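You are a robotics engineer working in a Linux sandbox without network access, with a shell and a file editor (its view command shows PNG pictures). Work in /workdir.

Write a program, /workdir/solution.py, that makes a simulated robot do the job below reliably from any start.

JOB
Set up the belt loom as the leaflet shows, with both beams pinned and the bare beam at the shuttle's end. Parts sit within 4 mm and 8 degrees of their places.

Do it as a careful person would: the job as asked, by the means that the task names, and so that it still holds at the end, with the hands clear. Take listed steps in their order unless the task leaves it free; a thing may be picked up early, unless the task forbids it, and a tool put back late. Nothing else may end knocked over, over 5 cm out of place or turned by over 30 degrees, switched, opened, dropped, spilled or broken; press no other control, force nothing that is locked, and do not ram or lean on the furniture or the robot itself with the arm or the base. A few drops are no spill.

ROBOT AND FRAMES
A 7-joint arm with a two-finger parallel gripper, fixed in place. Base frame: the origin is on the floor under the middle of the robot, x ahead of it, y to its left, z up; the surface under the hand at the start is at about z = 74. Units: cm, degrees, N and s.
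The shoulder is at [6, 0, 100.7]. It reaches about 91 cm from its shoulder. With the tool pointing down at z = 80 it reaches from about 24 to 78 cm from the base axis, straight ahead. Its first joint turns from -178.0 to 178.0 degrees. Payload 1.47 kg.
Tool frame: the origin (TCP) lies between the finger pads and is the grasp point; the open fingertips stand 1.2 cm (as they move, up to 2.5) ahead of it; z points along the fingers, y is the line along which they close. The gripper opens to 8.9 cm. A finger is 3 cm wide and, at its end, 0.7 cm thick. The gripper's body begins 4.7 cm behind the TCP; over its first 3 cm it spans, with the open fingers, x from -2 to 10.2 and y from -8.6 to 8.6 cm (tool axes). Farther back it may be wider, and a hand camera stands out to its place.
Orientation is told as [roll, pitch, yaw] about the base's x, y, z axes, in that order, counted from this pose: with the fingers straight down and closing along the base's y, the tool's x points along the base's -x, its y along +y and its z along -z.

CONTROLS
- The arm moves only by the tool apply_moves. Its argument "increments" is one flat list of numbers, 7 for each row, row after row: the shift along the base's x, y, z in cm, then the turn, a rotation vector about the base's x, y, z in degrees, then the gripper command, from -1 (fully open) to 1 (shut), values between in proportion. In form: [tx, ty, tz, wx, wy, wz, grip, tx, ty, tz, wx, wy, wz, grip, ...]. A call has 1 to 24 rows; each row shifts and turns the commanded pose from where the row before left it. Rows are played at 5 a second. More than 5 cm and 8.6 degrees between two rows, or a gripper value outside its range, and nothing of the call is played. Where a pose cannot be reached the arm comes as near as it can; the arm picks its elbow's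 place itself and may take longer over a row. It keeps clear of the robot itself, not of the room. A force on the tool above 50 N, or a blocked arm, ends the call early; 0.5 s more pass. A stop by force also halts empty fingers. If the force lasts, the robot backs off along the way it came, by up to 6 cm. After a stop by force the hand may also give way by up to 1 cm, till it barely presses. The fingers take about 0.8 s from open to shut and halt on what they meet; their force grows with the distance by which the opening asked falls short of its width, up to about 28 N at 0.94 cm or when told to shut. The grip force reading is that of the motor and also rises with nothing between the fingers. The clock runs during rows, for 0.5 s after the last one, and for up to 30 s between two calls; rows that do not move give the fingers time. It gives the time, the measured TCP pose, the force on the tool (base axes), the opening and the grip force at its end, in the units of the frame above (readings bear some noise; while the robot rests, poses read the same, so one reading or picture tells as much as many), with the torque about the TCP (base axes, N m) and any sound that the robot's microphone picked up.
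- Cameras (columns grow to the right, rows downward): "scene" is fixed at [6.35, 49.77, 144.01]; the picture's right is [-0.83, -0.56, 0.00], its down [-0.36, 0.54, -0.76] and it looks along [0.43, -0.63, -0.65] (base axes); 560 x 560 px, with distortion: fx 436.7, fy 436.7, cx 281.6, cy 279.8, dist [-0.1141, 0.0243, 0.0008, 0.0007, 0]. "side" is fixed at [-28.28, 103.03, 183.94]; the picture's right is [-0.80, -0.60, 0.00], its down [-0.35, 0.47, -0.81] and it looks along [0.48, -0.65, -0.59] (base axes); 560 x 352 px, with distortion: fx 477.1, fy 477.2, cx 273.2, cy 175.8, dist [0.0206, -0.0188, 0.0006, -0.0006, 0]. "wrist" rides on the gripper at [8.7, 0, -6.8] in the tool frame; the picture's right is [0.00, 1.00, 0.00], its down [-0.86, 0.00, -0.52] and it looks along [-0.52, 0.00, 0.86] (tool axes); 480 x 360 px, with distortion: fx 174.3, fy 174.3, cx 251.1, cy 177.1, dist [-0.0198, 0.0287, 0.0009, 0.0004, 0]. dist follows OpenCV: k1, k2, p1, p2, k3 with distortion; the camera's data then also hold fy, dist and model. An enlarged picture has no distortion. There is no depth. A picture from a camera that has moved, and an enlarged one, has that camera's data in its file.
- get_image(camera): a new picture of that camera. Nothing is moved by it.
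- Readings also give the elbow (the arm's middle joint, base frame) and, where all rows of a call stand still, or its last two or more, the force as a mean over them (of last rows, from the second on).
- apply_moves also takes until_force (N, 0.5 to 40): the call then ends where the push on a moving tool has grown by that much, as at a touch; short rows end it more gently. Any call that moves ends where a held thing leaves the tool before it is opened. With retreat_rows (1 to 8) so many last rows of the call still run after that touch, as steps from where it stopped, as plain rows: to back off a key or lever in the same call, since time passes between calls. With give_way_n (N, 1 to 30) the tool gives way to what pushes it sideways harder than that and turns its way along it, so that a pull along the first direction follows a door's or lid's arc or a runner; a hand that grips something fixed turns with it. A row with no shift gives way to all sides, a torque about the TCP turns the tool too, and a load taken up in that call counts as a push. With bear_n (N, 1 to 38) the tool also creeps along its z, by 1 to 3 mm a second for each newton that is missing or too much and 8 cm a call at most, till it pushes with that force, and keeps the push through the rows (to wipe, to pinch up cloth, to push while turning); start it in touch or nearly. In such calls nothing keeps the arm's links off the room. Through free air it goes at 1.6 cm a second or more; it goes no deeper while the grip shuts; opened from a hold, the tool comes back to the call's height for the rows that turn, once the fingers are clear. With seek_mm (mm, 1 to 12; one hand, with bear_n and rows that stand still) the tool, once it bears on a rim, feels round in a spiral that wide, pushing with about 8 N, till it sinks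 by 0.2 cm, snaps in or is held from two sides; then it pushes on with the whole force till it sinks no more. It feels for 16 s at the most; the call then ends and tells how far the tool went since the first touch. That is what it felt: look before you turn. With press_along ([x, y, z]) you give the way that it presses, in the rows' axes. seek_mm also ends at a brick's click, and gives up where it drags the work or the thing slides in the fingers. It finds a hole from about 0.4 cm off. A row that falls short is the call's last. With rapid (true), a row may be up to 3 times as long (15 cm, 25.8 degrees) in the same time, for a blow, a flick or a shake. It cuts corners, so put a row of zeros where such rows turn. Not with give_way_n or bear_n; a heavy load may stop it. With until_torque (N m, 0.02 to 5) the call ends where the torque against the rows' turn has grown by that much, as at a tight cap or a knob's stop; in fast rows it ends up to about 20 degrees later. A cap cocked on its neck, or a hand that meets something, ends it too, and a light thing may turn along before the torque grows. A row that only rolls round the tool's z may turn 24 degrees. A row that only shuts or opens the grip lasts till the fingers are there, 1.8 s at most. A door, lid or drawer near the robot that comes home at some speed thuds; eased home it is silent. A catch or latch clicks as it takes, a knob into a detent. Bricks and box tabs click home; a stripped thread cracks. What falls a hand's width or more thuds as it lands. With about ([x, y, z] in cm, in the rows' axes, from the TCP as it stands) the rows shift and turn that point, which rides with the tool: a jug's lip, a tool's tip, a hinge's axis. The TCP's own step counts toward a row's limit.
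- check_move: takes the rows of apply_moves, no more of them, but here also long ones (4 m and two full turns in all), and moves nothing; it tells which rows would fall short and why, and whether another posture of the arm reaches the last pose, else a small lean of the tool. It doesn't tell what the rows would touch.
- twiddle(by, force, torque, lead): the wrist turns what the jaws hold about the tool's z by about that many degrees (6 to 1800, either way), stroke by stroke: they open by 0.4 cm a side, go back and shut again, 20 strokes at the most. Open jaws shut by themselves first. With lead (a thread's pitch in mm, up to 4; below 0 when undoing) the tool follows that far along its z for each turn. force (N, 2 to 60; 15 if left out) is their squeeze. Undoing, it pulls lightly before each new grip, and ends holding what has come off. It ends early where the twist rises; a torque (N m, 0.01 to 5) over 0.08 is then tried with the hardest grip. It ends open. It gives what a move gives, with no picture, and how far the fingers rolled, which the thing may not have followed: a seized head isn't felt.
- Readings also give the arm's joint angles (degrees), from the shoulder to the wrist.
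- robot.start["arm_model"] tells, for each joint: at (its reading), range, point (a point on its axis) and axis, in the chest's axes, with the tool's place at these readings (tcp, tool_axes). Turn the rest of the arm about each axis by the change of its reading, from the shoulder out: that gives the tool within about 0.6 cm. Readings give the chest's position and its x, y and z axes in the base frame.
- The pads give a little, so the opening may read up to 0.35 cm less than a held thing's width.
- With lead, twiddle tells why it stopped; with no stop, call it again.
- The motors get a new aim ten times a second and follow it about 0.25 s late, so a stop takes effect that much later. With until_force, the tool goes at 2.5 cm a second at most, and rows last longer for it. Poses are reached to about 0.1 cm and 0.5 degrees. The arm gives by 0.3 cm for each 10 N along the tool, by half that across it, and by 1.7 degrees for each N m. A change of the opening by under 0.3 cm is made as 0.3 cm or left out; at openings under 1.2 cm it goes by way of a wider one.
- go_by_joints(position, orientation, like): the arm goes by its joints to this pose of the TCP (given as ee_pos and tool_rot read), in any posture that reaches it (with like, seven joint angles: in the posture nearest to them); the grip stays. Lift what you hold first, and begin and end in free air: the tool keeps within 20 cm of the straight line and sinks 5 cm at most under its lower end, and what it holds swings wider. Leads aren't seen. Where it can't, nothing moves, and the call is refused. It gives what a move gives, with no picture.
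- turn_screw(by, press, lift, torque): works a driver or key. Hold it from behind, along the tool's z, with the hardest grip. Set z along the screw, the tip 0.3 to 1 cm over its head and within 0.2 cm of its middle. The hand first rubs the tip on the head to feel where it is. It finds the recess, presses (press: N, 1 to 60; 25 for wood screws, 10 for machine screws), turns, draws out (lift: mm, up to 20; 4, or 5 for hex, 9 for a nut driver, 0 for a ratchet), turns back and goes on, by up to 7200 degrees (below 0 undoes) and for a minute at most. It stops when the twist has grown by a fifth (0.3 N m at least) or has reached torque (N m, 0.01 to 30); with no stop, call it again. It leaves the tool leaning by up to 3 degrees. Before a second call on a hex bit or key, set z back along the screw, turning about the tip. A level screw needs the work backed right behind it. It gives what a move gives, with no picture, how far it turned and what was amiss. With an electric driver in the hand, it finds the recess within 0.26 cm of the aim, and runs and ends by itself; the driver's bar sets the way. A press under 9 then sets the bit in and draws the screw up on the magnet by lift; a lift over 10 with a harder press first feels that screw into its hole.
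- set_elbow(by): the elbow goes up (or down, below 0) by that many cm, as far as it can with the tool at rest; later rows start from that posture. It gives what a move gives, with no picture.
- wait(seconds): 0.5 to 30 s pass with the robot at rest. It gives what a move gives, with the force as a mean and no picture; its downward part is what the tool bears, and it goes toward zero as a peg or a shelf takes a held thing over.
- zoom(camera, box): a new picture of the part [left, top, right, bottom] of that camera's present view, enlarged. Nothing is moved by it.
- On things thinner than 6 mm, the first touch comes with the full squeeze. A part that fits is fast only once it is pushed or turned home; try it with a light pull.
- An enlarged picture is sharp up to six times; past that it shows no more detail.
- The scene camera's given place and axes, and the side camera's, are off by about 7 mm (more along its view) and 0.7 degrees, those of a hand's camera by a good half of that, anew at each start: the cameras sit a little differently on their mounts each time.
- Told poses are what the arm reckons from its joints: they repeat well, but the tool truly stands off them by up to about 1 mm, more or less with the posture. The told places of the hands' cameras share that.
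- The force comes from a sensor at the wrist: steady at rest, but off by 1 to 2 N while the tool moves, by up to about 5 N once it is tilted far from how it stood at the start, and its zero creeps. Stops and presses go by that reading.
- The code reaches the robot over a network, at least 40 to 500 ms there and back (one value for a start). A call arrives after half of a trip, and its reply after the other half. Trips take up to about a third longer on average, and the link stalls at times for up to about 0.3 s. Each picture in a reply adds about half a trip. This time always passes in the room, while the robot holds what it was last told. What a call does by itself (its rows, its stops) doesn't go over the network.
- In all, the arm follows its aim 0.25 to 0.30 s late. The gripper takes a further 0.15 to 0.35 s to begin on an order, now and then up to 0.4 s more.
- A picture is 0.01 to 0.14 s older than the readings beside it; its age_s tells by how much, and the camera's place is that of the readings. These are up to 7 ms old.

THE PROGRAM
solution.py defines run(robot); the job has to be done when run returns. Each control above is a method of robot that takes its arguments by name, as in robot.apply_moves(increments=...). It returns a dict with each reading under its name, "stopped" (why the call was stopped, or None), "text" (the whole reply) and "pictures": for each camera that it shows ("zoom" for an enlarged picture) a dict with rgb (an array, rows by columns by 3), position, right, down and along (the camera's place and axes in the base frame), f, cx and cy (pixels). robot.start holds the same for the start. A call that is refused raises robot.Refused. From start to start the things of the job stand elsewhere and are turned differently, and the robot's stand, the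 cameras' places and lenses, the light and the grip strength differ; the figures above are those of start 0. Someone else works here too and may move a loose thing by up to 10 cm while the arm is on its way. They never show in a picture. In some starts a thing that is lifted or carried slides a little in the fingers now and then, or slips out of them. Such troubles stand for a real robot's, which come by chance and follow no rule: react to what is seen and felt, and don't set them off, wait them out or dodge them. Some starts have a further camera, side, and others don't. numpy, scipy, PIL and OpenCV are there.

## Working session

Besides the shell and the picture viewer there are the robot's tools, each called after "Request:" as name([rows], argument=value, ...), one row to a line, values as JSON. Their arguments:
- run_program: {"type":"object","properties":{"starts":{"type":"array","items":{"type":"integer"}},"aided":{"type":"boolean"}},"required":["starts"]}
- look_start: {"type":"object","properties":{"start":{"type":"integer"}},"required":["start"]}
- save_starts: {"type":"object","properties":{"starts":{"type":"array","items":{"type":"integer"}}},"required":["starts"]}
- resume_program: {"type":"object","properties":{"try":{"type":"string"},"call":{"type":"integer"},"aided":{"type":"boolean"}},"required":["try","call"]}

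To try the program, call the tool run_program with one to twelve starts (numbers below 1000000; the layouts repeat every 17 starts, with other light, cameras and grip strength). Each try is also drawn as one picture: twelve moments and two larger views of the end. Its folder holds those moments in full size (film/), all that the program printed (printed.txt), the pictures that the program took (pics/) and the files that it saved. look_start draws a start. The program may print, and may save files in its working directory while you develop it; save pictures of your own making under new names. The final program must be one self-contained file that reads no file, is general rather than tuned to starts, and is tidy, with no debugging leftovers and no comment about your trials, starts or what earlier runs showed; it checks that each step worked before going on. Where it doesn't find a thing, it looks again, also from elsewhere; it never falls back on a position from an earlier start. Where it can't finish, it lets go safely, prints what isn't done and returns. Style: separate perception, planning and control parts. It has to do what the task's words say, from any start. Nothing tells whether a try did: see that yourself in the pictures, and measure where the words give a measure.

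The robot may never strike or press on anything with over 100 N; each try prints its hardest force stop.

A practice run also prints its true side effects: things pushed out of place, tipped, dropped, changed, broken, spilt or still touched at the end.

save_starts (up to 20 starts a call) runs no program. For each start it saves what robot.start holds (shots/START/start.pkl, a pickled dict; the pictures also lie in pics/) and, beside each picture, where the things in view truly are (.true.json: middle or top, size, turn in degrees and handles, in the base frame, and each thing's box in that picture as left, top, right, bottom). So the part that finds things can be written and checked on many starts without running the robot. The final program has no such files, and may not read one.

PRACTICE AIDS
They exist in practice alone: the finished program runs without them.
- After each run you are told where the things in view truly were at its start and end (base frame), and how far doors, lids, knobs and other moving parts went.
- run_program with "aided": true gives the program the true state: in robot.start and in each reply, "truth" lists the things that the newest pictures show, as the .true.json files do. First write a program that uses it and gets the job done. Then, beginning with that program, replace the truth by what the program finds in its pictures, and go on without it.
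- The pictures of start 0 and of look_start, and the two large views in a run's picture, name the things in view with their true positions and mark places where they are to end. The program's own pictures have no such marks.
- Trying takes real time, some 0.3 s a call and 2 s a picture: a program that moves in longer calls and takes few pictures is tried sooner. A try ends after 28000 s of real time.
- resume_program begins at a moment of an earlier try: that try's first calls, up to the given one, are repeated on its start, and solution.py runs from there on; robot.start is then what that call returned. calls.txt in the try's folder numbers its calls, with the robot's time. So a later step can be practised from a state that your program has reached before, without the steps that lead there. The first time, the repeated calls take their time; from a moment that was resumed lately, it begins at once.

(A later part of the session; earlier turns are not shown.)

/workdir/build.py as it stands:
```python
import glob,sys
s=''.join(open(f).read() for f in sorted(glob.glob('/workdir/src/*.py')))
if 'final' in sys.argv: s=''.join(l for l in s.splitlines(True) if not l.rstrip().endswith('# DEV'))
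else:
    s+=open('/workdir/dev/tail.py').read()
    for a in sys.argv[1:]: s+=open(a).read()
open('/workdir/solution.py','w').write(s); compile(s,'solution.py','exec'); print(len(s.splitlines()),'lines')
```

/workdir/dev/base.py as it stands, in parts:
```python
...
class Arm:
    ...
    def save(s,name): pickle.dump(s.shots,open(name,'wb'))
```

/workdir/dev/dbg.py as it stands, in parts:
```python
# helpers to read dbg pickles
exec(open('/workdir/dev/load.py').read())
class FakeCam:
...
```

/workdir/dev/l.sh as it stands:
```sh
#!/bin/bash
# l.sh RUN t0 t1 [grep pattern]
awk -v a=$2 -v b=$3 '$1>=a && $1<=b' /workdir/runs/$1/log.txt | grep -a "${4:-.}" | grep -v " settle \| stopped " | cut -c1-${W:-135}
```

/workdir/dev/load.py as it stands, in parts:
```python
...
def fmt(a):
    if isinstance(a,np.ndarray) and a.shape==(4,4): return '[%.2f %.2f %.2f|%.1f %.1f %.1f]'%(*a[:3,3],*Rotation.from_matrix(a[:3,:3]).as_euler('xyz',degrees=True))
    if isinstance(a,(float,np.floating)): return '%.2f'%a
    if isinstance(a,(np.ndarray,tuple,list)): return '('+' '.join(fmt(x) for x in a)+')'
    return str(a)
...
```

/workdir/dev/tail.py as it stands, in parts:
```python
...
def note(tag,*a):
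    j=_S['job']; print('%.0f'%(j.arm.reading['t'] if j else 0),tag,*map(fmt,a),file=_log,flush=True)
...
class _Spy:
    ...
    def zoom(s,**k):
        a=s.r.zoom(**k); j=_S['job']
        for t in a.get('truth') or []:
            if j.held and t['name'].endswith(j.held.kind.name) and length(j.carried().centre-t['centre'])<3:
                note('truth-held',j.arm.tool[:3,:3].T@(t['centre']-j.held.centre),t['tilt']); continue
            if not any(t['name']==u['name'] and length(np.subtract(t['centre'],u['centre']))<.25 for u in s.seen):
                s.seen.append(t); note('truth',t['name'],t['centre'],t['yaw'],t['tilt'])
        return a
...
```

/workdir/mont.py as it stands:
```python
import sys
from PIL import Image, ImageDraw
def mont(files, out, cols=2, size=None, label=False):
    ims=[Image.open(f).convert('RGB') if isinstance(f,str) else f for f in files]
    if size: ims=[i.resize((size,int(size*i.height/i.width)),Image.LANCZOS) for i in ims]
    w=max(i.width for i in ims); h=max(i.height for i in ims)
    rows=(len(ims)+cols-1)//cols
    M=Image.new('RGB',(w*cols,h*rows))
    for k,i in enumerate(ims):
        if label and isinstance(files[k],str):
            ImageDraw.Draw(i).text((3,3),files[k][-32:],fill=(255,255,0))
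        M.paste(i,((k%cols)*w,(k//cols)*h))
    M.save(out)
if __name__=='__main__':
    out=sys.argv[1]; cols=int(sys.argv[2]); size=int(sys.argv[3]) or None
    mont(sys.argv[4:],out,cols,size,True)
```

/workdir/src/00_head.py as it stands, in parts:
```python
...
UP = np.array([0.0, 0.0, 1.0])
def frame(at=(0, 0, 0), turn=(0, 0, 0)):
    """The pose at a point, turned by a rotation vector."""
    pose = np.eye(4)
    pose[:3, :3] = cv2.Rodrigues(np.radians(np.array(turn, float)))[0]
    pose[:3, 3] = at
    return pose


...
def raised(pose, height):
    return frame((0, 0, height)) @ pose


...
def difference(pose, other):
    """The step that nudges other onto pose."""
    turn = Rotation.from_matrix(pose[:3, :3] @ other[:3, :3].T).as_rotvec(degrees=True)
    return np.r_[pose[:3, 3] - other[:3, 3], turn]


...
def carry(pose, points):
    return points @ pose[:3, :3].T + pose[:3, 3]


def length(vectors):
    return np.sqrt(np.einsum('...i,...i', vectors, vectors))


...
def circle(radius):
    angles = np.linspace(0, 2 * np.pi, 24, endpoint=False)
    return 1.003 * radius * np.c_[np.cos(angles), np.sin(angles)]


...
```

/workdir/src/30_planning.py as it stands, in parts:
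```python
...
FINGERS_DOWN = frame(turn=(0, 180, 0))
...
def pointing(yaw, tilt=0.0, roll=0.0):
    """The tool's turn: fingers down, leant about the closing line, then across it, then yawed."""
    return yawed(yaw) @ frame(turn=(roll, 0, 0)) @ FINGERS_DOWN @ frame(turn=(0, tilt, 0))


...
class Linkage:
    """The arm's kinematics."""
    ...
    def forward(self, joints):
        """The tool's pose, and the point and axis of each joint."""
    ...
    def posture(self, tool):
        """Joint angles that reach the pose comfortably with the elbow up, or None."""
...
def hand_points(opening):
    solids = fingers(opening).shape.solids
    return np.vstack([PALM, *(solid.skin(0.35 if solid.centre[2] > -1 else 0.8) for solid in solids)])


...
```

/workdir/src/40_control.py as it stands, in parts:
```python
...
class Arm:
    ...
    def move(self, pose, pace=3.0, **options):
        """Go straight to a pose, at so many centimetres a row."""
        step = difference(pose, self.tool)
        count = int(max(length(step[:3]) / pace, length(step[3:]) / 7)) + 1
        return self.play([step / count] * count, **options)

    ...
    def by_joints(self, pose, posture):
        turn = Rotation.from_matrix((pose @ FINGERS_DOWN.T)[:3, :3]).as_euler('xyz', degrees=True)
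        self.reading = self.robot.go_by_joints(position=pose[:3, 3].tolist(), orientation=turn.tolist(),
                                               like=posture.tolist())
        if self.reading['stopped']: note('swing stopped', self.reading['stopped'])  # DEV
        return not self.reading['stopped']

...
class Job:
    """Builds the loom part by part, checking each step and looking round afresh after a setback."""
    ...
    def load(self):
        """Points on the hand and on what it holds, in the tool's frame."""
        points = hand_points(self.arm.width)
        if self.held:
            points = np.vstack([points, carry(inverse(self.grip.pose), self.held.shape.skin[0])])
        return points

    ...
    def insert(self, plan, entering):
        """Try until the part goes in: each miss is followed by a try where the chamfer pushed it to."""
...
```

```bash
cd /workdir && python3 - <<'EOF'
import re,glob,numpy as np
for f in sorted(glob.glob('runs/0[01][19]_*/log.txt')):
    for l in open(f):
        if '==== plan' in l:
            for m in re.findall(r'\[(.*?)\]',l):
                v=list(map(float,m.replace('|',' ').split())); r=np.hypot(v[0]-6,v[1])
                if r<28.5 and not (f[-10:-8] in('41','46') and int(l.split()[0])>290): print(f[5:16],l.split()[0],'r=%.1f az=%.0f'%(r,np.degrees(np.arctan2(v[1],v[0]-6))),v)
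EOF
```

```text
009_start35 261 r=25.6 az=6 [31.43, 2.84, 80.99, 180.0, -0.1, -87.2]
009_start35 290 r=25.6 az=6 [31.42, 2.78, 85.99, 180.0, -0.1, -87.4]
009_start35 290 r=25.4 az=6 [31.22, 2.79, 81.67, 179.9, 0.4, 93.1]
009_start35 329 r=26.7 az=-15 [31.87, -6.76, 84.32, -180.0, -0.1, -87.2]
009_start35 566 r=25.7 az=-4 [31.65, -1.93, 82.67, -180.0, 0.0, 92.7]
009_start35 660 r=25.9 az=13 [31.28, 5.76, 84.88, -180.0, 0.1, 32.8]
009_start35 736 r=26.5 az=15 [31.6, 6.69, 85.13, 176.5, 16.5, 36.0]
009_start35 736 r=26.0 az=12 [31.42, 5.47, 84.81, 180.0, -10.0, 122.9]
009_start35 780 r=25.8 az=14 [31.11, 6.08, 85.42, 179.6, -0.1, 17.5]
009_start35 780 r=25.9 az=13 [31.26, 5.71, 85.44, -180.0, 0.0, 152.9]
009_start36 171 r=26.8 az=-18 [31.57, -8.17, 81.01, -180.0, 0.0, -84.8]
009_start38 485 r=28.4 az=-3 [34.36, -1.39, 84.84, -180.0, -0.1, -139.8]
009_start39 65 r=27.7 az=-9 [33.36, -4.23, 77.28, 178.8, 0.2, -104.5]
011_start41 234 r=24.8 az=-2 [30.84, -0.68, 80.08, 179.9, 0.3, -65.3]
011_start41 284 r=19.3 az=-6 [25.19, -2.02, 80.01, 180.0, -20.2, 109.0]
011_start42 117 r=27.5 az=17 [32.34, 8.02, 80.97, 180.0, -0.0, -2.2]
011_start42 307 r=25.6 az=-7 [31.42, -3.19, 85.02, 180.0, 0.0, -1.3]
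011_start42 482 r=23.9 az=19 [28.53, 7.83, 84.84, 180.0, -0.0, 88.7]
011_start43 259 r=28.5 az=-3 [34.43, -1.65, 81.87, 180.0, -9.9, 69.6]
011_start43 340 r=27.4 az=-27 [30.5, -12.26, 81.76, -180.0, 45.0, -110.3]
011_start43 555 r=27.4 az=-13 [32.73, -5.98, 82.67, 180.0, -0.1, 69.7]
011_start44 200 r=26.0 az=-13 [31.31, -5.91, 80.97, 180.0, 10.0, -67.3]
011_start44 283 r=23.5 az=9 [29.23, 3.74, 81.74, -180.0, 45.0, 22.8]
011_start44 442 r=23.5 az=-3 [29.45, -1.33, 82.68, 180.0, 0.0, -67.2]
011_start44 531 r=21.3 az=17 [26.44, 6.15, 84.81, -180.0, 10.0, 82.7]
011_start46 183 r=26.2 az=-34 [27.6, -14.83, 81.09, 179.9, 0.1, -98.2]
011_start46 230 r=26.2 az=-35 [27.59, -14.85, 81.09, -179.9, -0.1, 81.8]
011_start46 263 r=26.2 az=-35 [27.59, -14.85, 81.09, -179.9, -0.1, 81.8]
011_start48 228 r=25.9 az=4 [31.86, 1.81, 81.0, -180.0, 10.0, 96.9]
011_start48 560 r=26.3 az=-7 [32.16, -3.1, 82.63, -180.0, 0.0, -83.4]
011_start48 653 r=25.8 az=10 [31.33, 4.64, 84.77, -179.9, 0.0, -128.4]
011_start49 104 r=28.0 az=-2 [34.02, -0.83, 80.99, -179.9, -0.1, 118.7]
011_start49 143 r=24.7 az=18 [29.46, 7.75, 80.9, 180.0, -0.0, -61.3]
011_start49 339 r=25.9 az=7 [31.72, 3.38, 82.53, -180.0, -0.0, 118.8]
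```

```bash
cd /workdir && ls shots/12/pics shots/7/pics shots/10/pics; python3 - <<'EOF'
import sys,glob; sys.path.insert(0,'/workdir')
from mont import mont
from PIL import Image
fs=sorted(glob.glob('/workdir/shots/*/pics/*side.png')); print(fs)
mont([Image.open(f) for f in fs[:6]],'/tmp/a.png',3,500)
EOF
```

```text
shots/10/pics:
000_scene.json
000_scene.png
000_scene.true.json
000_side.json
000_side.png
000_side.true.json
000_wrist.json
000_wrist.png
000_wrist.true.json

shots/12/pics:
000_scene.json
000_scene.png
000_scene.true.json
000_side.json
000_side.png
000_side.true.json
000_wrist.json
000_wrist.png
000_wrist.true.json

shots/7/pics:
000_scene.json
000_scene.png
000_scene.true.json
000_side.json
000_side.png
000_side.true.json
000_wrist.json
000_wrist.png
000_wrist.true.json
['/workdir/shots/0/pics/000_side.png', '/workdir/shots/1/pics/000_side.png', '/workdir/shots/10/pics/000_side.png', '/workdir/shots/11/pics/000_side.png', '/workdir/shots/12/pics/000_side.png', '/workdir/shots/13/pics/000_side.png', '/workdir/shots/14/pics/000_side.png', '/workdir/shots/15/pics/000_side.png', '/workdir/shots/16/pics/000_side.png', '/workdir/shots/2/pics/000_side.png', '/workdir/shots/3/pics/000_side.png', '/workdir/shots/4/pics/000_side.png', '/workdir/shots/5/pics/000_side.png', '/workdir/shots/6/pics/000_side.png', '/workdir/shots/7/pics/000_side.png', '/workdir/shots/8/pics/000_side.png', '/workdir/shots/9/pics/000_side.png']
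```

View /tmp/a.png

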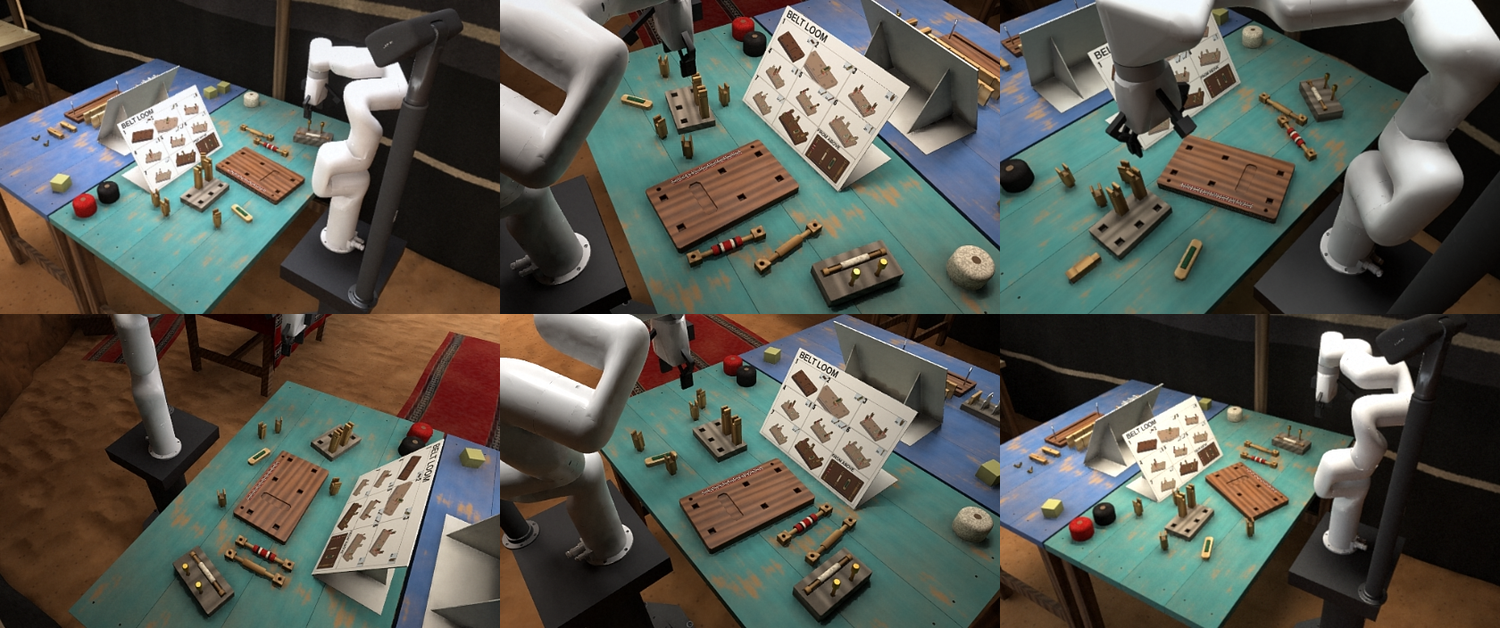

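```bash
cd /workdir && python3 - <<'EOF'
import sys,glob,json,numpy as np,cv2; sys.path.insert(0,'/workdir')
from mont import mont
from PIL import Image
ims=[]
for n in range(17):
    sc=json.load(open(f'shots/{n}/pics/000_scene.json')); d=json.load(open(f'shots/{n}/pics/000_side.json'))
    print(n,np.round(sc['position']),np.round(d['position']))
    if n in(0,13,11,12):
        im=cv2.resize(np.array(Image.open(f'shots/{n}/pics/000_side.png').convert('RGB')),None,fx=2,fy=2)
        R=np.array([d['right'],d['down'],d['along']])
        def pr(p):
            q=R@(np.array(p)-d['position']); return tuple(int(v) for v in 2*(d['f']*q[:2]/q[2]+[d['cx'],d['cy']]))
        for x in range(-30,11,10):
            for y in range(-20,21,10):
                cv2.circle(im,pr((x,y,74)),3,(255,255,0),-1); cv2.putText(im,f'{x},{y}',pr((x,y,74)),0,.4,(255,255,0))
        cv2.circle(im,pr(sc['position']),6,(255,0,0),-1)
        ims.append(Image.fromarray(im))
mont(ims,'/tmp/a.png',2,800)
EOF
```

```text
0 [  6.  50. 144.] [-28. 103. 184.]
1 [-10.  51. 158.] [ 20. -58. 158.]
2 [ -1.  44. 153.] [ 80.  67. 138.]
3 [ 34.  81. 141.] [-30. 123. 180.]
4 [ 21.  67. 157.] [  4. 100. 224.]
5 [ 15. -55. 162.] [ 97. -12. 162.]
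6 [ 11. 101. 158.] [-47. 107. 180.]
7 [ -1. -69. 156.] [-13.  64. 180.]
8 [ 17.  61. 145.] [ -3. 119. 189.]
9 [ 26.  72. 137.] [ 11. -67. 157.]
10 [ 20. -61. 157.] [ -5.  49. 157.]
11 [  9. -47. 155.] [ 75. -51. 155.]
12 [ -8.  55. 147.] [ -0. -64. 154.]
13 [ 18.  48. 156.] [-19. 112. 182.]
14 [  7. -41. 163.] [ 85.  56. 160.]
15 [ 20.  61. 161.] [ 87.  22. 161.]
16 [ 13. -56. 147.] [-36. 145. 223.]
```

View /tmp/a.png

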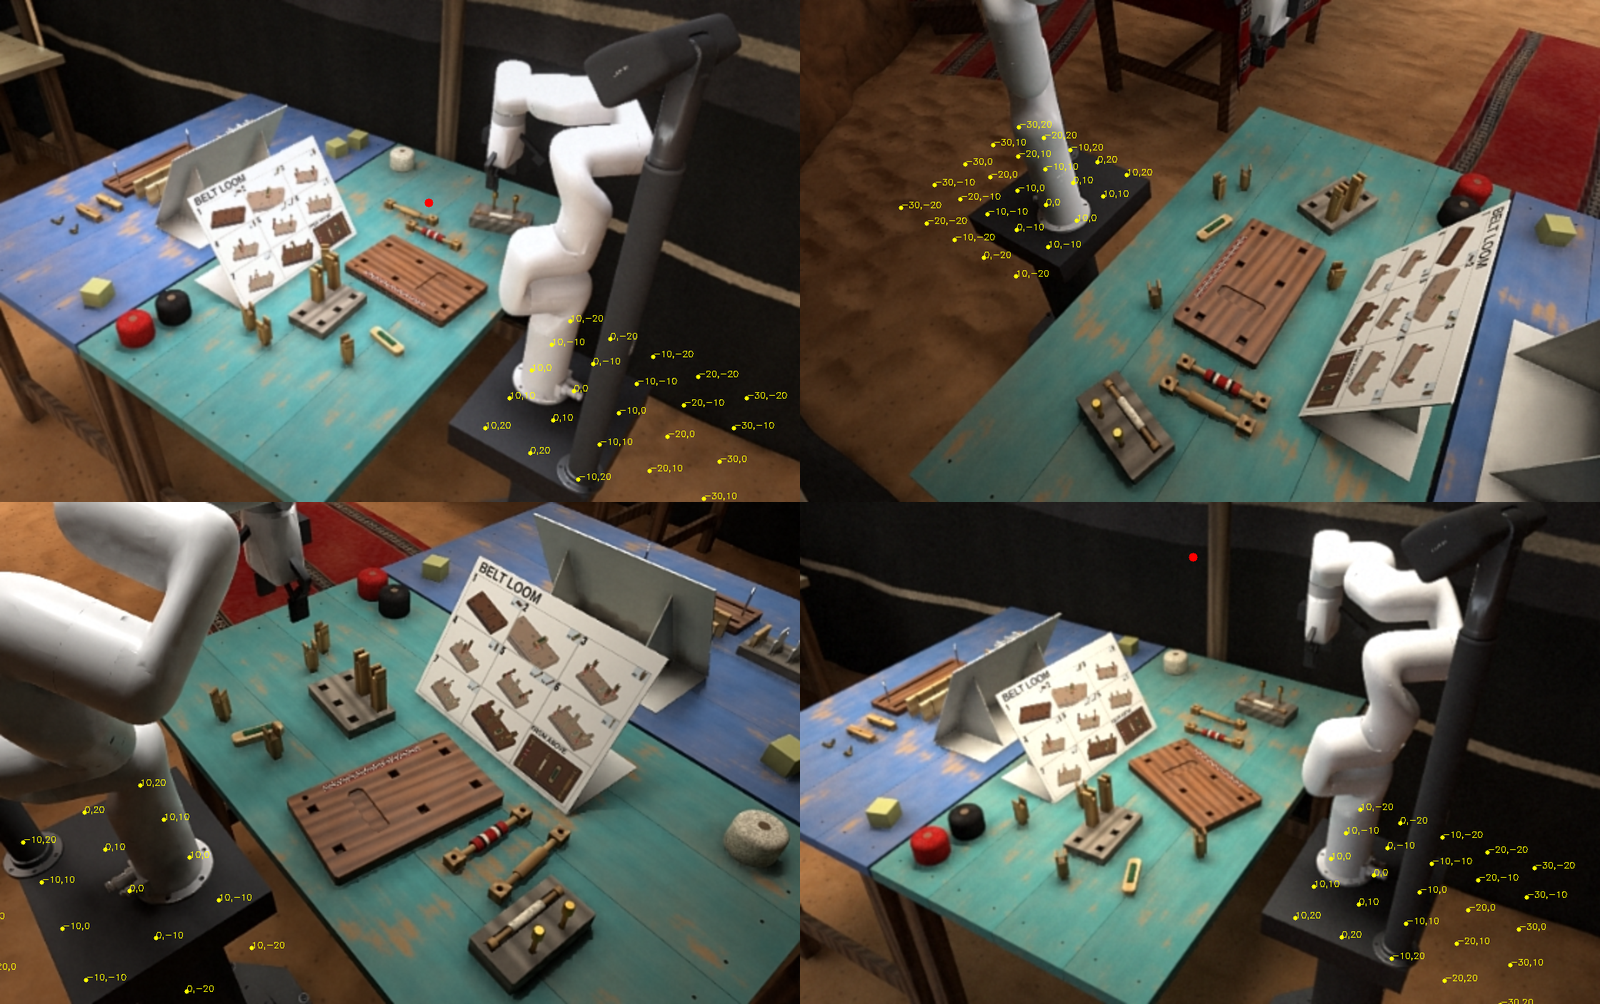

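```bash
cd /workdir && cat > dev/x3.py <<'EOF'
def _run(robot):
    j=Job(robot); arm=j.arm; L=arm.linkage
    P=lambda az,r,z=99:frame((6+r*np.cos(np.radians(az)),r*np.sin(np.radians(az)),z))@pointing(az+120)
    for az in (60,45,30,15,0,-15,-30,-45,-60):
        out=[]
        for r in (34,31,28,25,22,19,16):
            p=P(az,r); q=L.posture(p)
            try: arm.by_joints(p,q); s='ok'
            except robot.Refused as e: out.append('NO at %d j2=%.0f'%(r,q[1])); break
        note('X',az,*out)
    p=P(-40,34); arm.by_joints(p,L.posture(p)); p=P(-40,24)
    try:
        arm.reading=robot.go_by_joints(position=p[:3,3].tolist(),orientation=[0,0,80]); note('free',np.array(arm.reading['joint angles']))
    except robot.Refused as e: note('free refused')
    p=P(-40,34); arm.by_joints(p,L.posture(p))
    for r in (30,28,26,24,22,20,18):
        g=arm.move(P(-40,r),.5); note('M',r,g,np.array(arm.reading['joint angles']),np.array(arm.reading['elbow']),difference(arm.tool,P(-40,r))[:3])
        if not g: note(arm.reading['stopped']); break
EOF
python3 build.py dev/x3.py
```

```text
1915 lines
```

Request:
run_program(starts=[46,41], aided=true)

```text
start 46: the program ran to its end; ended at 75 s after 64 calls; force stops 0; side effects: none; picture: runs/013_start46/film.png
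truly, at the start (base frame, cm): loom base middle [42.0, -11.7, 75.3], turned 172.0 degrees; short post middle [58.3, 34.6, 77.8], turned 95.0 degrees; short post middle [29.6, 27.6, 77.8], turned -58.0 degrees; short post middle [32.1, 12.0, 77.8], turned -2.0 degrees; short post middle [52.5, 30.2, 77.8], turned 167.0 degrees; tall post middle [54.8, 14.6, 80.8], turned -95.0 degrees; tall post middle [54.2, 8.6, 80.8], turned -95.0 degrees; red warp beam middle [49.1, -27.3, 75.2], turned -91.0 degrees; bare beam middle [50.5, -35.1, 75.2], turned -85.0 degrees; heddle rod middle [41.4, -41.9, 77.9], turned -91.0 degrees; brass pin middle [38.3, -45.8, 78.9], turned -91.0 degrees; brass pin middle [44.3, -45.9, 78.9], turned -91.0 degrees; weaving shuttle middle [32.3, 18.9, 75.2], turned -105.0 degrees; pin rack middle [41.3, -43.4, 75.8], turned -91.0 degrees
truly, at the end (base frame, cm): loom base middle [42.0, -11.7, 75.3], turned 172.0 degrees; short post middle [58.3, 34.6, 77.8], turned 95.0 degrees; short post middle [29.6, 27.6, 77.8], turned -58.0 degrees; short post middle [32.1, 12.0, 77.8], turned -2.0 degrees; short post middle [52.5, 30.2, 77.8], turned 167.0 degrees; tall post middle [54.8, 14.6, 80.8], turned -95.0 degrees; tall post middle [54.2, 8.6, 80.8], turned -95.0 degrees; red warp beam middle [49.1, -27.3, 75.2], turned -91.0 degrees; bare beam middle [50.5, -35.1, 75.2], turned -85.0 degrees; heddle rod middle [41.4, -41.9, 77.9], turned -91.0 degrees; brass pin middle [38.3, -45.8, 78.9], turned -91.0 degrees; brass pin middle [44.3, -45.9, 78.9], turned -91.0 degrees; weaving shuttle middle [32.3, 18.9, 75.2], turned -105.0 degrees; pin rack middle [41.3, -43.4, 75.8], turned -91.0 degrees

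start 41: the program ran to its end; ended at 92 s after 64 calls; force stops 0; side effects: none; picture: runs/013_start41/film.png
truly, at the start (base frame, cm): loom base middle [50.3, -9.5, 75.3], turned -91.0 degrees; short post middle [60.1, 13.9, 77.8], turned -123.0 degrees; short post middle [25.1, -1.6, 77.8], turned -161.0 degrees; short post middle [30.9, -0.6, 77.8], turned 23.0 degrees; short post middle [61.5, 24.0, 77.8], turned -54.0 degrees; tall post middle [51.2, 22.9, 80.8], turned -100.0 degrees; tall post middle [50.1, 17.0, 80.8], turned -100.0 degrees; red warp beam middle [42.6, -31.6, 75.2], turned -97.0 degrees; bare beam middle [45.5, -39.2, 75.2], turned -99.0 degrees; heddle rod middle [58.8, -47.7, 77.9], turned -101.0 degrees; brass pin middle [55.1, -51.0, 78.9], turned -101.0 degrees; brass pin middle [61.0, -52.2, 78.9], turned -101.0 degrees; weaving shuttle middle [33.6, 22.0, 75.2], turned -123.0 degrees; post rack middle [48.2, 23.5, 75.3], turned -100.0 degrees; leaflet middle [76.6, -6.8, 87.3], turned -83.0 degrees
truly, at the end (base frame, cm): loom base middle [50.3, -9.5, 75.3], turned -91.0 degrees; short post middle [60.1, 13.9, 77.8], turned -123.0 degrees; short post middle [25.1, -1.6, 77.8], turned -161.0 degrees; short post middle [30.9, -0.6, 77.8], turned 23.0 degrees; short post middle [61.5, 24.0, 77.8], turned -54.0 degrees; tall post middle [51.2, 22.9, 80.8], turned -100.0 degrees; tall post middle [50.1, 17.0, 80.8], turned -100.0 degrees; red warp beam middle [42.6, -31.6, 75.2], turned -97.0 degrees; bare beam middle [45.5, -39.2, 75.2], turned -99.0 degrees; heddle rod middle [58.8, -47.7, 77.9], turned -101.0 degrees; brass pin middle [55.1, -51.0, 78.9], turned -101.0 degrees; brass pin middle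 [61.0, -52.2, 78.9], turned -101.0 degrees; weaving shuttle middle [33.6, 22.0, 75.2], turned -123.0 degrees
```

```bash
cd /workdir && cut -c1-220 runs/013_start46/log.txt runs/013_start41/log.txt
```

```text
9 X 60
16 X 45
24 X 30
31 X 15
38 X 0
46 X -15
50 X -30 NO at 25 j2=-47
54 X -45 NO at 25 j2=-47
57 X -60 NO at 25 j2=-47
61 free (-17.90 -51.50 -16.50 151.80 -12.90 78.70 74.20)
65 M 30 True (-39.40 -35.00 -0.70 144.30 -0.50 70.70 60.20) (-3.71 7.90 127.71) (-0.08 -0.08 0.04)
66 M 28 True (-39.30 -39.60 -0.50 147.30 -0.40 72.30 60.40) (-5.31 9.21 126.59) (-0.03 0.06 -0.07)
68 M 26 True (-24.40 -45.40 -12.10 149.40 -8.90 75.40 69.30) (-10.19 6.11 124.90) (0.01 -0.02 0.07)
70 M 24 True (-21.30 -50.80 -13.90 151.80 -11.00 78.30 72.00) (-12.61 5.91 123.22) (0.02 0.02 0.04)
72 M 22 True (-20.30 -55.90 -14.20 154.00 -11.90 81.30 73.50) (-14.50 6.21 121.30) (0.01 -0.07 -0.06)
73 M 20 True (-19.10 -61.60 -13.90 156.00 -12.30 85.00 75.30) (-16.50 6.40 119.09) (-0.00 0.09 -0.03)
74 M 18 True (-19.90 -66.50 -12.70 157.70 -11.70 88.30 75.30) (-17.69 7.42 117.12) (0.02 -0.06 -0.02)
74 END real 43 cpu 1
12 X 60
21 X 45
30 X 30
40 X 15
49 X 0
58 X -15
62 X -30 NO at 25 j2=-47
68 X -45 NO at 25 j2=-47
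72 X -60 NO at 25 j2=-47
77 free (-17.80 -51.40 -16.40 151.70 -13.20 79.00 74.50)
81 M 30 True (-39.50 -35.30 -0.30 144.60 -0.20 70.40 60.10) (-3.80 8.02 127.60) (0.02 0.04 0.01)
83 M 28 True (-39.70 -39.80 -0.40 147.30 -0.20 72.20 60.40) (-5.29 9.41 126.60) (-0.05 -0.04 0.00)
85 M 26 True (-26.20 -44.90 -10.80 149.50 -7.80 75.20 68.00) (-9.72 6.61 125.10) (0.00 0.00 -0.05)
87 M 24 True (-21.00 -50.60 -14.00 151.60 -11.00 78.60 72.00) (-12.59 5.82 123.21) (0.01 0.06 0.08)
88 M 22 True (-20.30 -56.50 -14.20 154.30 -11.90 81.20 73.90) (-14.69 6.30 121.09) (-0.00 -0.03 -0.04)
90 M 20 True (-18.90 -61.40 -14.30 155.90 -12.50 85.10 75.10) (-16.52 6.29 119.20) (-0.04 -0.01 -0.02)
92 M 18 True (-19.70 -66.40 -12.80 157.60 -11.60 88.50 75.30) (-17.71 7.29 117.09) (0.02 -0.01 0.00)
92 END real 52 cpu 1
```

```bash
cd /workdir && cat > dev/x3.py <<'EOF'
def _run(robot):
    j=Job(robot); arm=j.arm; L=arm.linkage; rg=np.random.default_rng(0); D=[]
    p=frame((40,0,100))@pointing(180); arm.by_joints(p,L.posture(p))
    while len(D)<900:
        az,r,z,yaw,tilt=rg.uniform((-60,12,76,0,-45),(60,34,104,360,45))
        p=frame((6+r*np.cos(np.radians(az)),r*np.sin(np.radians(az)),z))@pointing(yaw,tilt*rg.choice([0,.5,1])); q=L.posture(p)
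        if q is None or abs(q[6])>150 or p[0,3]<18: continue
        mid=L.forward((q+arm.reading['joint angles'])/2)[0]
        c=robot.check_move(increments=[*map(float,difference(mid,arm.tool)),-1,*map(float,difference(p,mid)),-1])
        D.append((p,q,c['text']))
    pickle.dump(D,open('reach.pkl','wb'))
EOF
python3 build.py dev/x3.py
```

```text
1908 lines
```

Request:
run_program(starts=[41], aided=true)

```text
start 41: the program ran to its end; ended at 301 s after 901 calls; force stops 0; side effects: none; picture: runs/014_start41/film.png
truly, at the start (base frame, cm): loom base middle [50.3, -9.5, 75.3], turned -91.0 degrees; short post middle [60.1, 13.9, 77.8], turned -123.0 degrees; short post middle [25.1, -1.6, 77.8], turned -161.0 degrees; short post middle [30.9, -0.6, 77.8], turned 23.0 degrees; short post middle [61.5, 24.0, 77.8], turned -54.0 degrees; tall post middle [51.2, 22.9, 80.8], turned -100.0 degrees; tall post middle [50.1, 17.0, 80.8], turned -100.0 degrees; red warp beam middle [42.6, -31.6, 75.2], turned -97.0 degrees; bare beam middle [45.5, -39.2, 75.2], turned -99.0 degrees; heddle rod middle [58.8, -47.7, 77.9], turned -101.0 degrees; brass pin middle [55.1, -51.0, 78.9], turned -101.0 degrees; brass pin middle [61.0, -52.2, 78.9], turned -101.0 degrees; weaving shuttle middle [33.6, 22.0, 75.2], turned -123.0 degrees; post rack middle [48.2, 23.5, 75.3], turned -100.0 degrees; leaflet middle [76.6, -6.8, 87.3], turned -83.0 degrees
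truly, at the end (base frame, cm): loom base middle [50.3, -9.5, 75.3], turned -91.0 degrees; short post middle [60.1, 13.9, 77.8], turned -123.0 degrees; short post middle [25.1, -1.6, 77.8], turned -161.0 degrees; short post middle [30.9, -0.6, 77.8], turned 23.0 degrees; short post middle [61.5, 24.0, 77.8], turned -54.0 degrees; tall post middle [51.2, 22.9, 80.8], turned -100.0 degrees; tall post middle [50.1, 17.0, 80.8], turned -100.0 degrees; red warp beam middle [42.6, -31.6, 75.2], turned -97.0 degrees; bare beam middle [45.5, -39.2, 75.2], turned -99.0 degrees; heddle rod middle [58.8, -47.7, 77.9], turned -101.0 degrees; brass pin middle [55.1, -51.0, 78.9], turned -101.0 degrees; brass pin middle [61.0, -52.2, 78.9], turned -101.0 degrees; weaving shuttle middle [33.6, 22.0, 75.2], turned -123.0 degrees; post rack middle [48.2, 23.5, 75.3], turned -100.0 degrees; leaflet middle [76.6, -6.8, 87.3], turned -83.0 degrees
```

```bash
cd /workdir && cat > /tmp/q.py <<'EOF'
exec(open('/workdir/dev/load.py').read()); import re
D=pickle.load(open('runs/014_start41/reach.pkl','rb')); L=Linkage(pickle.load(open('shots/7/start.pkl','rb')))
print(Counter(re.sub(r'-?\d+\.?\d*','#',t)[:170] for p,q,t in D).most_common(8))
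bad=np.array(['row 2' in t or 'and 2' in t or ', 2' in t[:12] for p,q,t in D]); print(bad.sum())
p=frame((25.19,-2.02,80.01),Rotation.from_euler('xyz',[180,-20.2,109],degrees=True).as_rotvec(degrees=True))
for h in(0,7,13): print(fmt(L.posture(raised(p,h))),p[:3,2])
im=np.full((700,1400,3),255,np.uint8)
for (p,q,t),b in zip(D,bad):
    c=(255,0,0) if b else (0,160,0)
    cv2.circle(im,(int((q[3]-120)*10),int(650-q[5]*4)),3,c,-1)
    pts=carry(p,hand_points(8.9)); d=length((pts-L.shoulder)*(1,1,0)+np.maximum(pts[:,2:]-L.shoulder[2],0)*UP).min()
    cv2.circle(im,(700+int((q[3]-120)*10),int(650-d*20)),3,c,-1)
for k in range(120,181,10): cv2.putText(im,str(k),((k-120)*10,690),0,.5,(0,0,0)); cv2.putText(im,str(k),(700+(k-120)*10,690),0,.5,(0,0,0))
for k in range(0,150,20): cv2.putText(im,str(k),(0,650-k*4),0,.5,(0,0,0)); cv2.putText(im,str(k//5),(680,650-k*4),0,.5,(0,0,0))
Image.fromarray(im).save('/tmp/a.png')
EOF
python3 /tmp/q.py
```

```text
[('every row is in reach', 894), ("would fall short: row # (row #: the arm would meet the robot's body; short by # cm and # degrees; no clear posture reaches the last pose from here; it does with the tool ", 5), ("would fall short: row # (row #: the arm would meet the robot's body; short by # cm and # degrees; another posture of the arm reaches the last pose)", 1)]
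6
(-20.58 -27.29 0.00 172.77 20.48 49.57 -144.96) [-0.1124181   0.32648586 -0.93849302]
(-22.82 -41.11 0.00 167.46 16.10 68.23 -139.71) [-0.1124181   0.32648586 -0.93849302]
(-23.94 -46.57 0.00 160.10 14.84 80.85 -137.14) [-0.1124181   0.32648586 -0.93849302]
```

View /tmp/a.png

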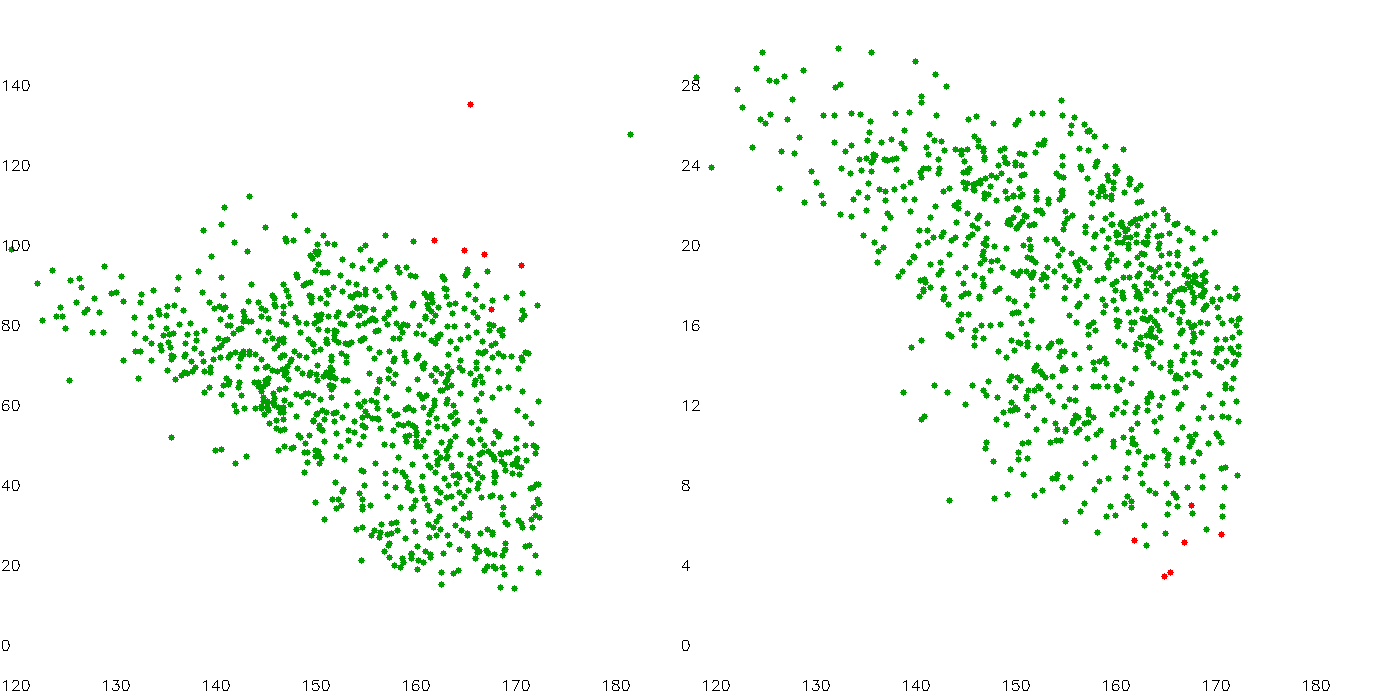

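```bash
cd /workdir; W=170 dev/l.sh 011_start47 515 585 "bare\|SETB\|shut \|plan\|at pick" | grep -v " guess " ; W=170 dev/l.sh 011_start47 560 585 "guess bare"; echo; W=170 dev/l.sh 011_start47 160 225 "truth\|SETB\|shut \|plan\|at pick\|found"; echo;  W=170 dev/l.sh 011_start45 295 400 "truth \|SETB\|shut \|plan\|at pick\|found"; echo; W=170 dev/l.sh 011_start48 270 430 "truth \|SETB\|plan\|found\|base\|kept"
```

```text
526 inspect bare beam [59.04 -39.13 75.26|-0.2 -0.3 -94.1] (0.04 -0.06 -0.04 0.37 0.04 -0.07) 0.79 0.80
528 inspect bare beam [59.06 -39.11 75.25|-0.1 0.1 -94.1] (0.02 0.02 -0.01 0.37 -0.17 0.01) 0.78 0.80
533 at pick (-0.02 -0.04 -0.04) (0.30 0.40 0.20)
535 shut 2.09 (-0.30 0.60 0.20)
538 SETBACK the bare beam slipped out of the fingers
546 truth bare beam (58.90 -42.80 75.20) -98.00 90
569 spot bare beam 0.53 3 [58.92 -42.68 75.26|163.3 89.9 -114.4] 0.75
569 found bare beam [58.92 -42.68 75.26|163.3 89.9 -114.4] 0.75
569 ==== plan heddle rod 2.00 [48.64 -48.01 80.13|179.9 -0.4 175.3] [40.50 -30.50 76.67|-180.0 0.0 -90.0] 2.00 2.00 False
569 guess bare beam [58.90 -42.69 75.29|-0.2 -0.1 -97.7] 0.69
569 guess bare beam [58.91 -42.70 75.28|-74.1 89.8 -171.8] 0.74
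569 guess bare beam [58.92 -42.68 75.26|163.3 89.9 -114.4] 0.75

177 at pick (0.02 -0.04 0.06) (0.10 0.30 0.30)
179 shut 2.48 (0.00 0.10 0.30)
184 SETBACK the short post slipped out of the fingers
191 truth short post (35.60 13.00 77.80) 50.00 0
212 found short post [35.58 13.05 77.80|0.1 -0.1 -130.6] 0.67
212 found short post [77.71 24.81 77.91|-0.0 0.0 -97.5] 0.66
212 found pin [45.23 -51.81 78.91|0.4 -0.7 -94.8] 0.55
212 found pin [51.21 -52.39 78.96|0.1 -0.8 -95.4] 0.48
212 ==== plan short post 0.00 [35.58 13.05 80.00|-179.9 0.1 139.4] [39.35 1.86 81.03|-180.0 -0.0 -113.9] 2.00 2.00 True

308 at pick (0.03 -0.03 0.05) (-0.40 -0.10 0.30)
309 shut 2.48 (-0.40 -0.30 0.40)
316 SETBACK the tall post slipped out of the fingers
321 truth tall post (61.70 3.70 77.80) -30.00 90
341 found tall post [61.70 3.77 77.83|98.9 89.1 68.9] 0.81
341 ==== plan tall post 6.00 [64.29 2.24 79.72|-179.2 0.1 -30.0] [41.12 34.12 77.14|180.0 0.0 45.0] 1.30 2.00 False
370 at pick (-0.06 0.09 0.01) (0.10 0.00 0.50)
371 shut 2.21 (-0.10 -0.20 0.30)
386 truth tall post (39.00 32.00 75.20) 45.00 90
386 ==== plan tall post 0.62 [64.08 36.65 85.01|179.5 -10.1 -23.2] [50.14 6.92 85.01|180.0 -10.0 -0.4] 2.00 2.00 True
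392 truth red yarn cake (88.00 58.00 77.00) -90.00 0
400 at pick (0.05 0.00 0.04) (0.10 0.40 0.10)

275 truth short post (31.90 1.70 78.80) -173.00 0
275 base (0.01 0.02 -0.00 -0.02 0.04 0.02) 0.66
275 ==== plan short post 5.50 [44.73 16.75 77.14|-179.7 -0.2 26.1] [36.21 34.79 77.14|180.0 0.0 135.0] 2.00 2.00 False
312 truth short post (35.50 35.60 75.20) 136.00 90
312 ==== plan short post 19.40 [37.69 33.55 77.15|-179.8 -44.6 135.6] [34.98 -7.67 81.77|179.9 45.0 6.9] 2.00 2.00 True
316 SETBACK something on the table has been moved
344 kept ((loom  0.71) (leafl 0.83) (post  0.80) (pin r 0.69) (red w 0.78) (bare  0.74) (heddl 0.77) (tall  0.85) (tall  0.80) (pin 0.76) (pin 0.76) (shutt 0.74) (short 0
344 ==== plan short post 19.53 [37.70 33.42 77.13|-179.4 -45.1 134.8] [34.98 -7.67 81.77|179.9 45.0 6.9] 2.00 2.00 True
376 base (0.03 -0.10 -0.04 0.00 0.03 -0.10) 0.62
379 base (0.03 0.05 -0.03 0.02 -0.00 0.08) 0.59
397 truth short post (33.00 -7.90 78.80) -173.00 0
397 base (-0.04 -0.01 -0.02 0.01 -0.03 0.00) 0.38
397 SETBACK the short post is not where it was put
425 kept ((loom  0.69) (leafl 0.84) (post  0.84) (pin r 0.71) (red w 0.79) (bare  0.76) (heddl 0.78) (tall  0.79) (tall  0.78) (pin 0.73) (pin 0.71) (shutt 0.79) (short 0
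425 found short post [33.02 -7.92 78.77|-0.3 -0.4 -172.1] 0.79
425 ==== plan tall post 1.20 [61.05 18.65 85.02|180.0 -0.1 2.9] [47.83 3.50 84.96|-180.0 0.0 96.9] 1.30 2.00 True
```

```bash
cd /workdir && grep -n "5[3-4][0-9]\.[0-9] s" runs/011_start47/calls.txt | sed -n 6,12p; cat > dev/x4.py <<'EOF'
def _run(robot):
    st=pickle.load(open('/workdir/shots/13/start.pkl','rb')); L=Linkage(st); D=[]
    for k,(t,yaw,tilt) in enumerate([((51.3,-41.7,75.2),82,-25),((51.3,-41.7,75.2),262,-25),((66.5,-43.8,75.2),82,-25),((66.5,-43.8,75.2),262,-25),((51.3,-41.7,75.2),82,25),((66.5,-43.8,75.2),262,25)]):
        p=frame(t)@pointing(yaw,tilt)@frame((0,0,-14)); q=L.posture(p)
        if q is None: continue
        turn = Rotation.from_matrix((p @ FINGERS_DOWN.T)[:3, :3]).as_euler('xyz', degrees=True)
        robot.go_by_joints(position=p[:3,3].tolist(),orientation=turn.tolist(),like=q.tolist())
        r=robot.zoom(camera='wrist',box=[205,120,285,180])
        cv2.imwrite('z%d.png'%k,r['pictures']['zoom']['rgb'][...,::-1])
def run(robot): _run(robot)
EOF
python3 build.py dev/x4.py
```

```text
342:342 537.9 s apply_moves
343:343 539.7 s apply_moves
344:344 541.7 s apply_moves
345:345 543.0 s apply_moves
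346:346 545.7 s go_by_joints
347:347 546.0 s zoom
348:348 548.0 s go_by_joints
1907 lines
```

Request:
resume_program(try="011_start47", call=346, aided=true)

```text
start 47: the program ran to its end; ended at 558 s after 6 calls; force stops 0; side effects: none; picture: runs/015_start47/film.png
truly, at the start (base frame, cm): loom base middle [49.7, -8.0, 75.3], turned -24.0 degrees; short post middle [35.5, 13.4, 77.8], turned 45.0 degrees; short post middle [77.6, 24.7, 77.8], turned -98.0 degrees; short post middle [69.0, 12.5, 77.8], turned 52.0 degrees; short post middle [57.8, 34.0, 77.8], turned 44.0 degrees; tall post middle [61.1, 18.9, 80.8], turned -88.0 degrees; tall post middle [61.4, 12.9, 80.8], turned -88.0 degrees; red warp beam middle [55.4, -30.0, 75.2], turned -91.0 degrees; bare beam middle [59.0, -39.1, 75.2], turned -94.0 degrees; heddle rod middle [48.6, -48.1, 77.9], turned -96.0 degrees; brass pin middle [45.2, -51.8, 78.9], turned -96.0 degrees; brass pin middle [51.2, -52.4, 78.9], turned -96.0 degrees; weaving shuttle middle [44.7, 27.0, 75.2], turned -155.0 degrees; pin rack middle [48.4, -49.6, 75.8], turned -96.0 degrees
truly, at the end (base frame, cm): loom base middle [49.5, -8.1, 75.3], turned -25.0 degrees; short post middle [39.2, 1.8, 78.8], turned 156.0 degrees; short post middle [63.7, -9.3, 78.8], turned -25.0 degrees; short post middle [59.7, -18.1, 78.8], turned 156.0 degrees; short post middle [35.2, -6.9, 78.8], turned -24.0 degrees; tall post middle [45.2, -11.4, 80.8], turned -25.0 degrees; tall post middle [49.1, -2.8, 80.8], turned 156.0 degrees; red warp beam middle [37.2, -2.6, 81.0], turned -24.0 degrees; bare beam middle [58.9, -42.8, 75.2], turned -98.0 degrees; heddle rod middle [48.6, -48.1, 77.9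], turned -96.0 degrees; brass pin middle [45.2, -51.8, 78.9], turned -96.0 degrees; brass pin middle [51.2, -52.4, 78.9], turned -96.0 degrees; weaving shuttle middle [54.6, -10.4, 77.2], turned 156.0 degrees; pin rack middle [48.4, -49.6, 75.8], turned -96.0 degrees; leaflet middle [83.5, -6.3, 87.3], turned -95.0 degrees; cream yarn cake middle [86.0, -60.0, 77.0], turned -90.0 degrees
```

```bash
cd /workdir && d=$(ls -d runs/015*); python3 - $d <<'EOF'
import sys,glob; sys.path.insert(0,'/workdir')
from mont import mont
from PIL import Image
mont([Image.open(f) for f in sorted(glob.glob(sys.argv[1]+'/z*.png'))],'/tmp/a.png',3,520)
EOF
```

```text
(no output)
```

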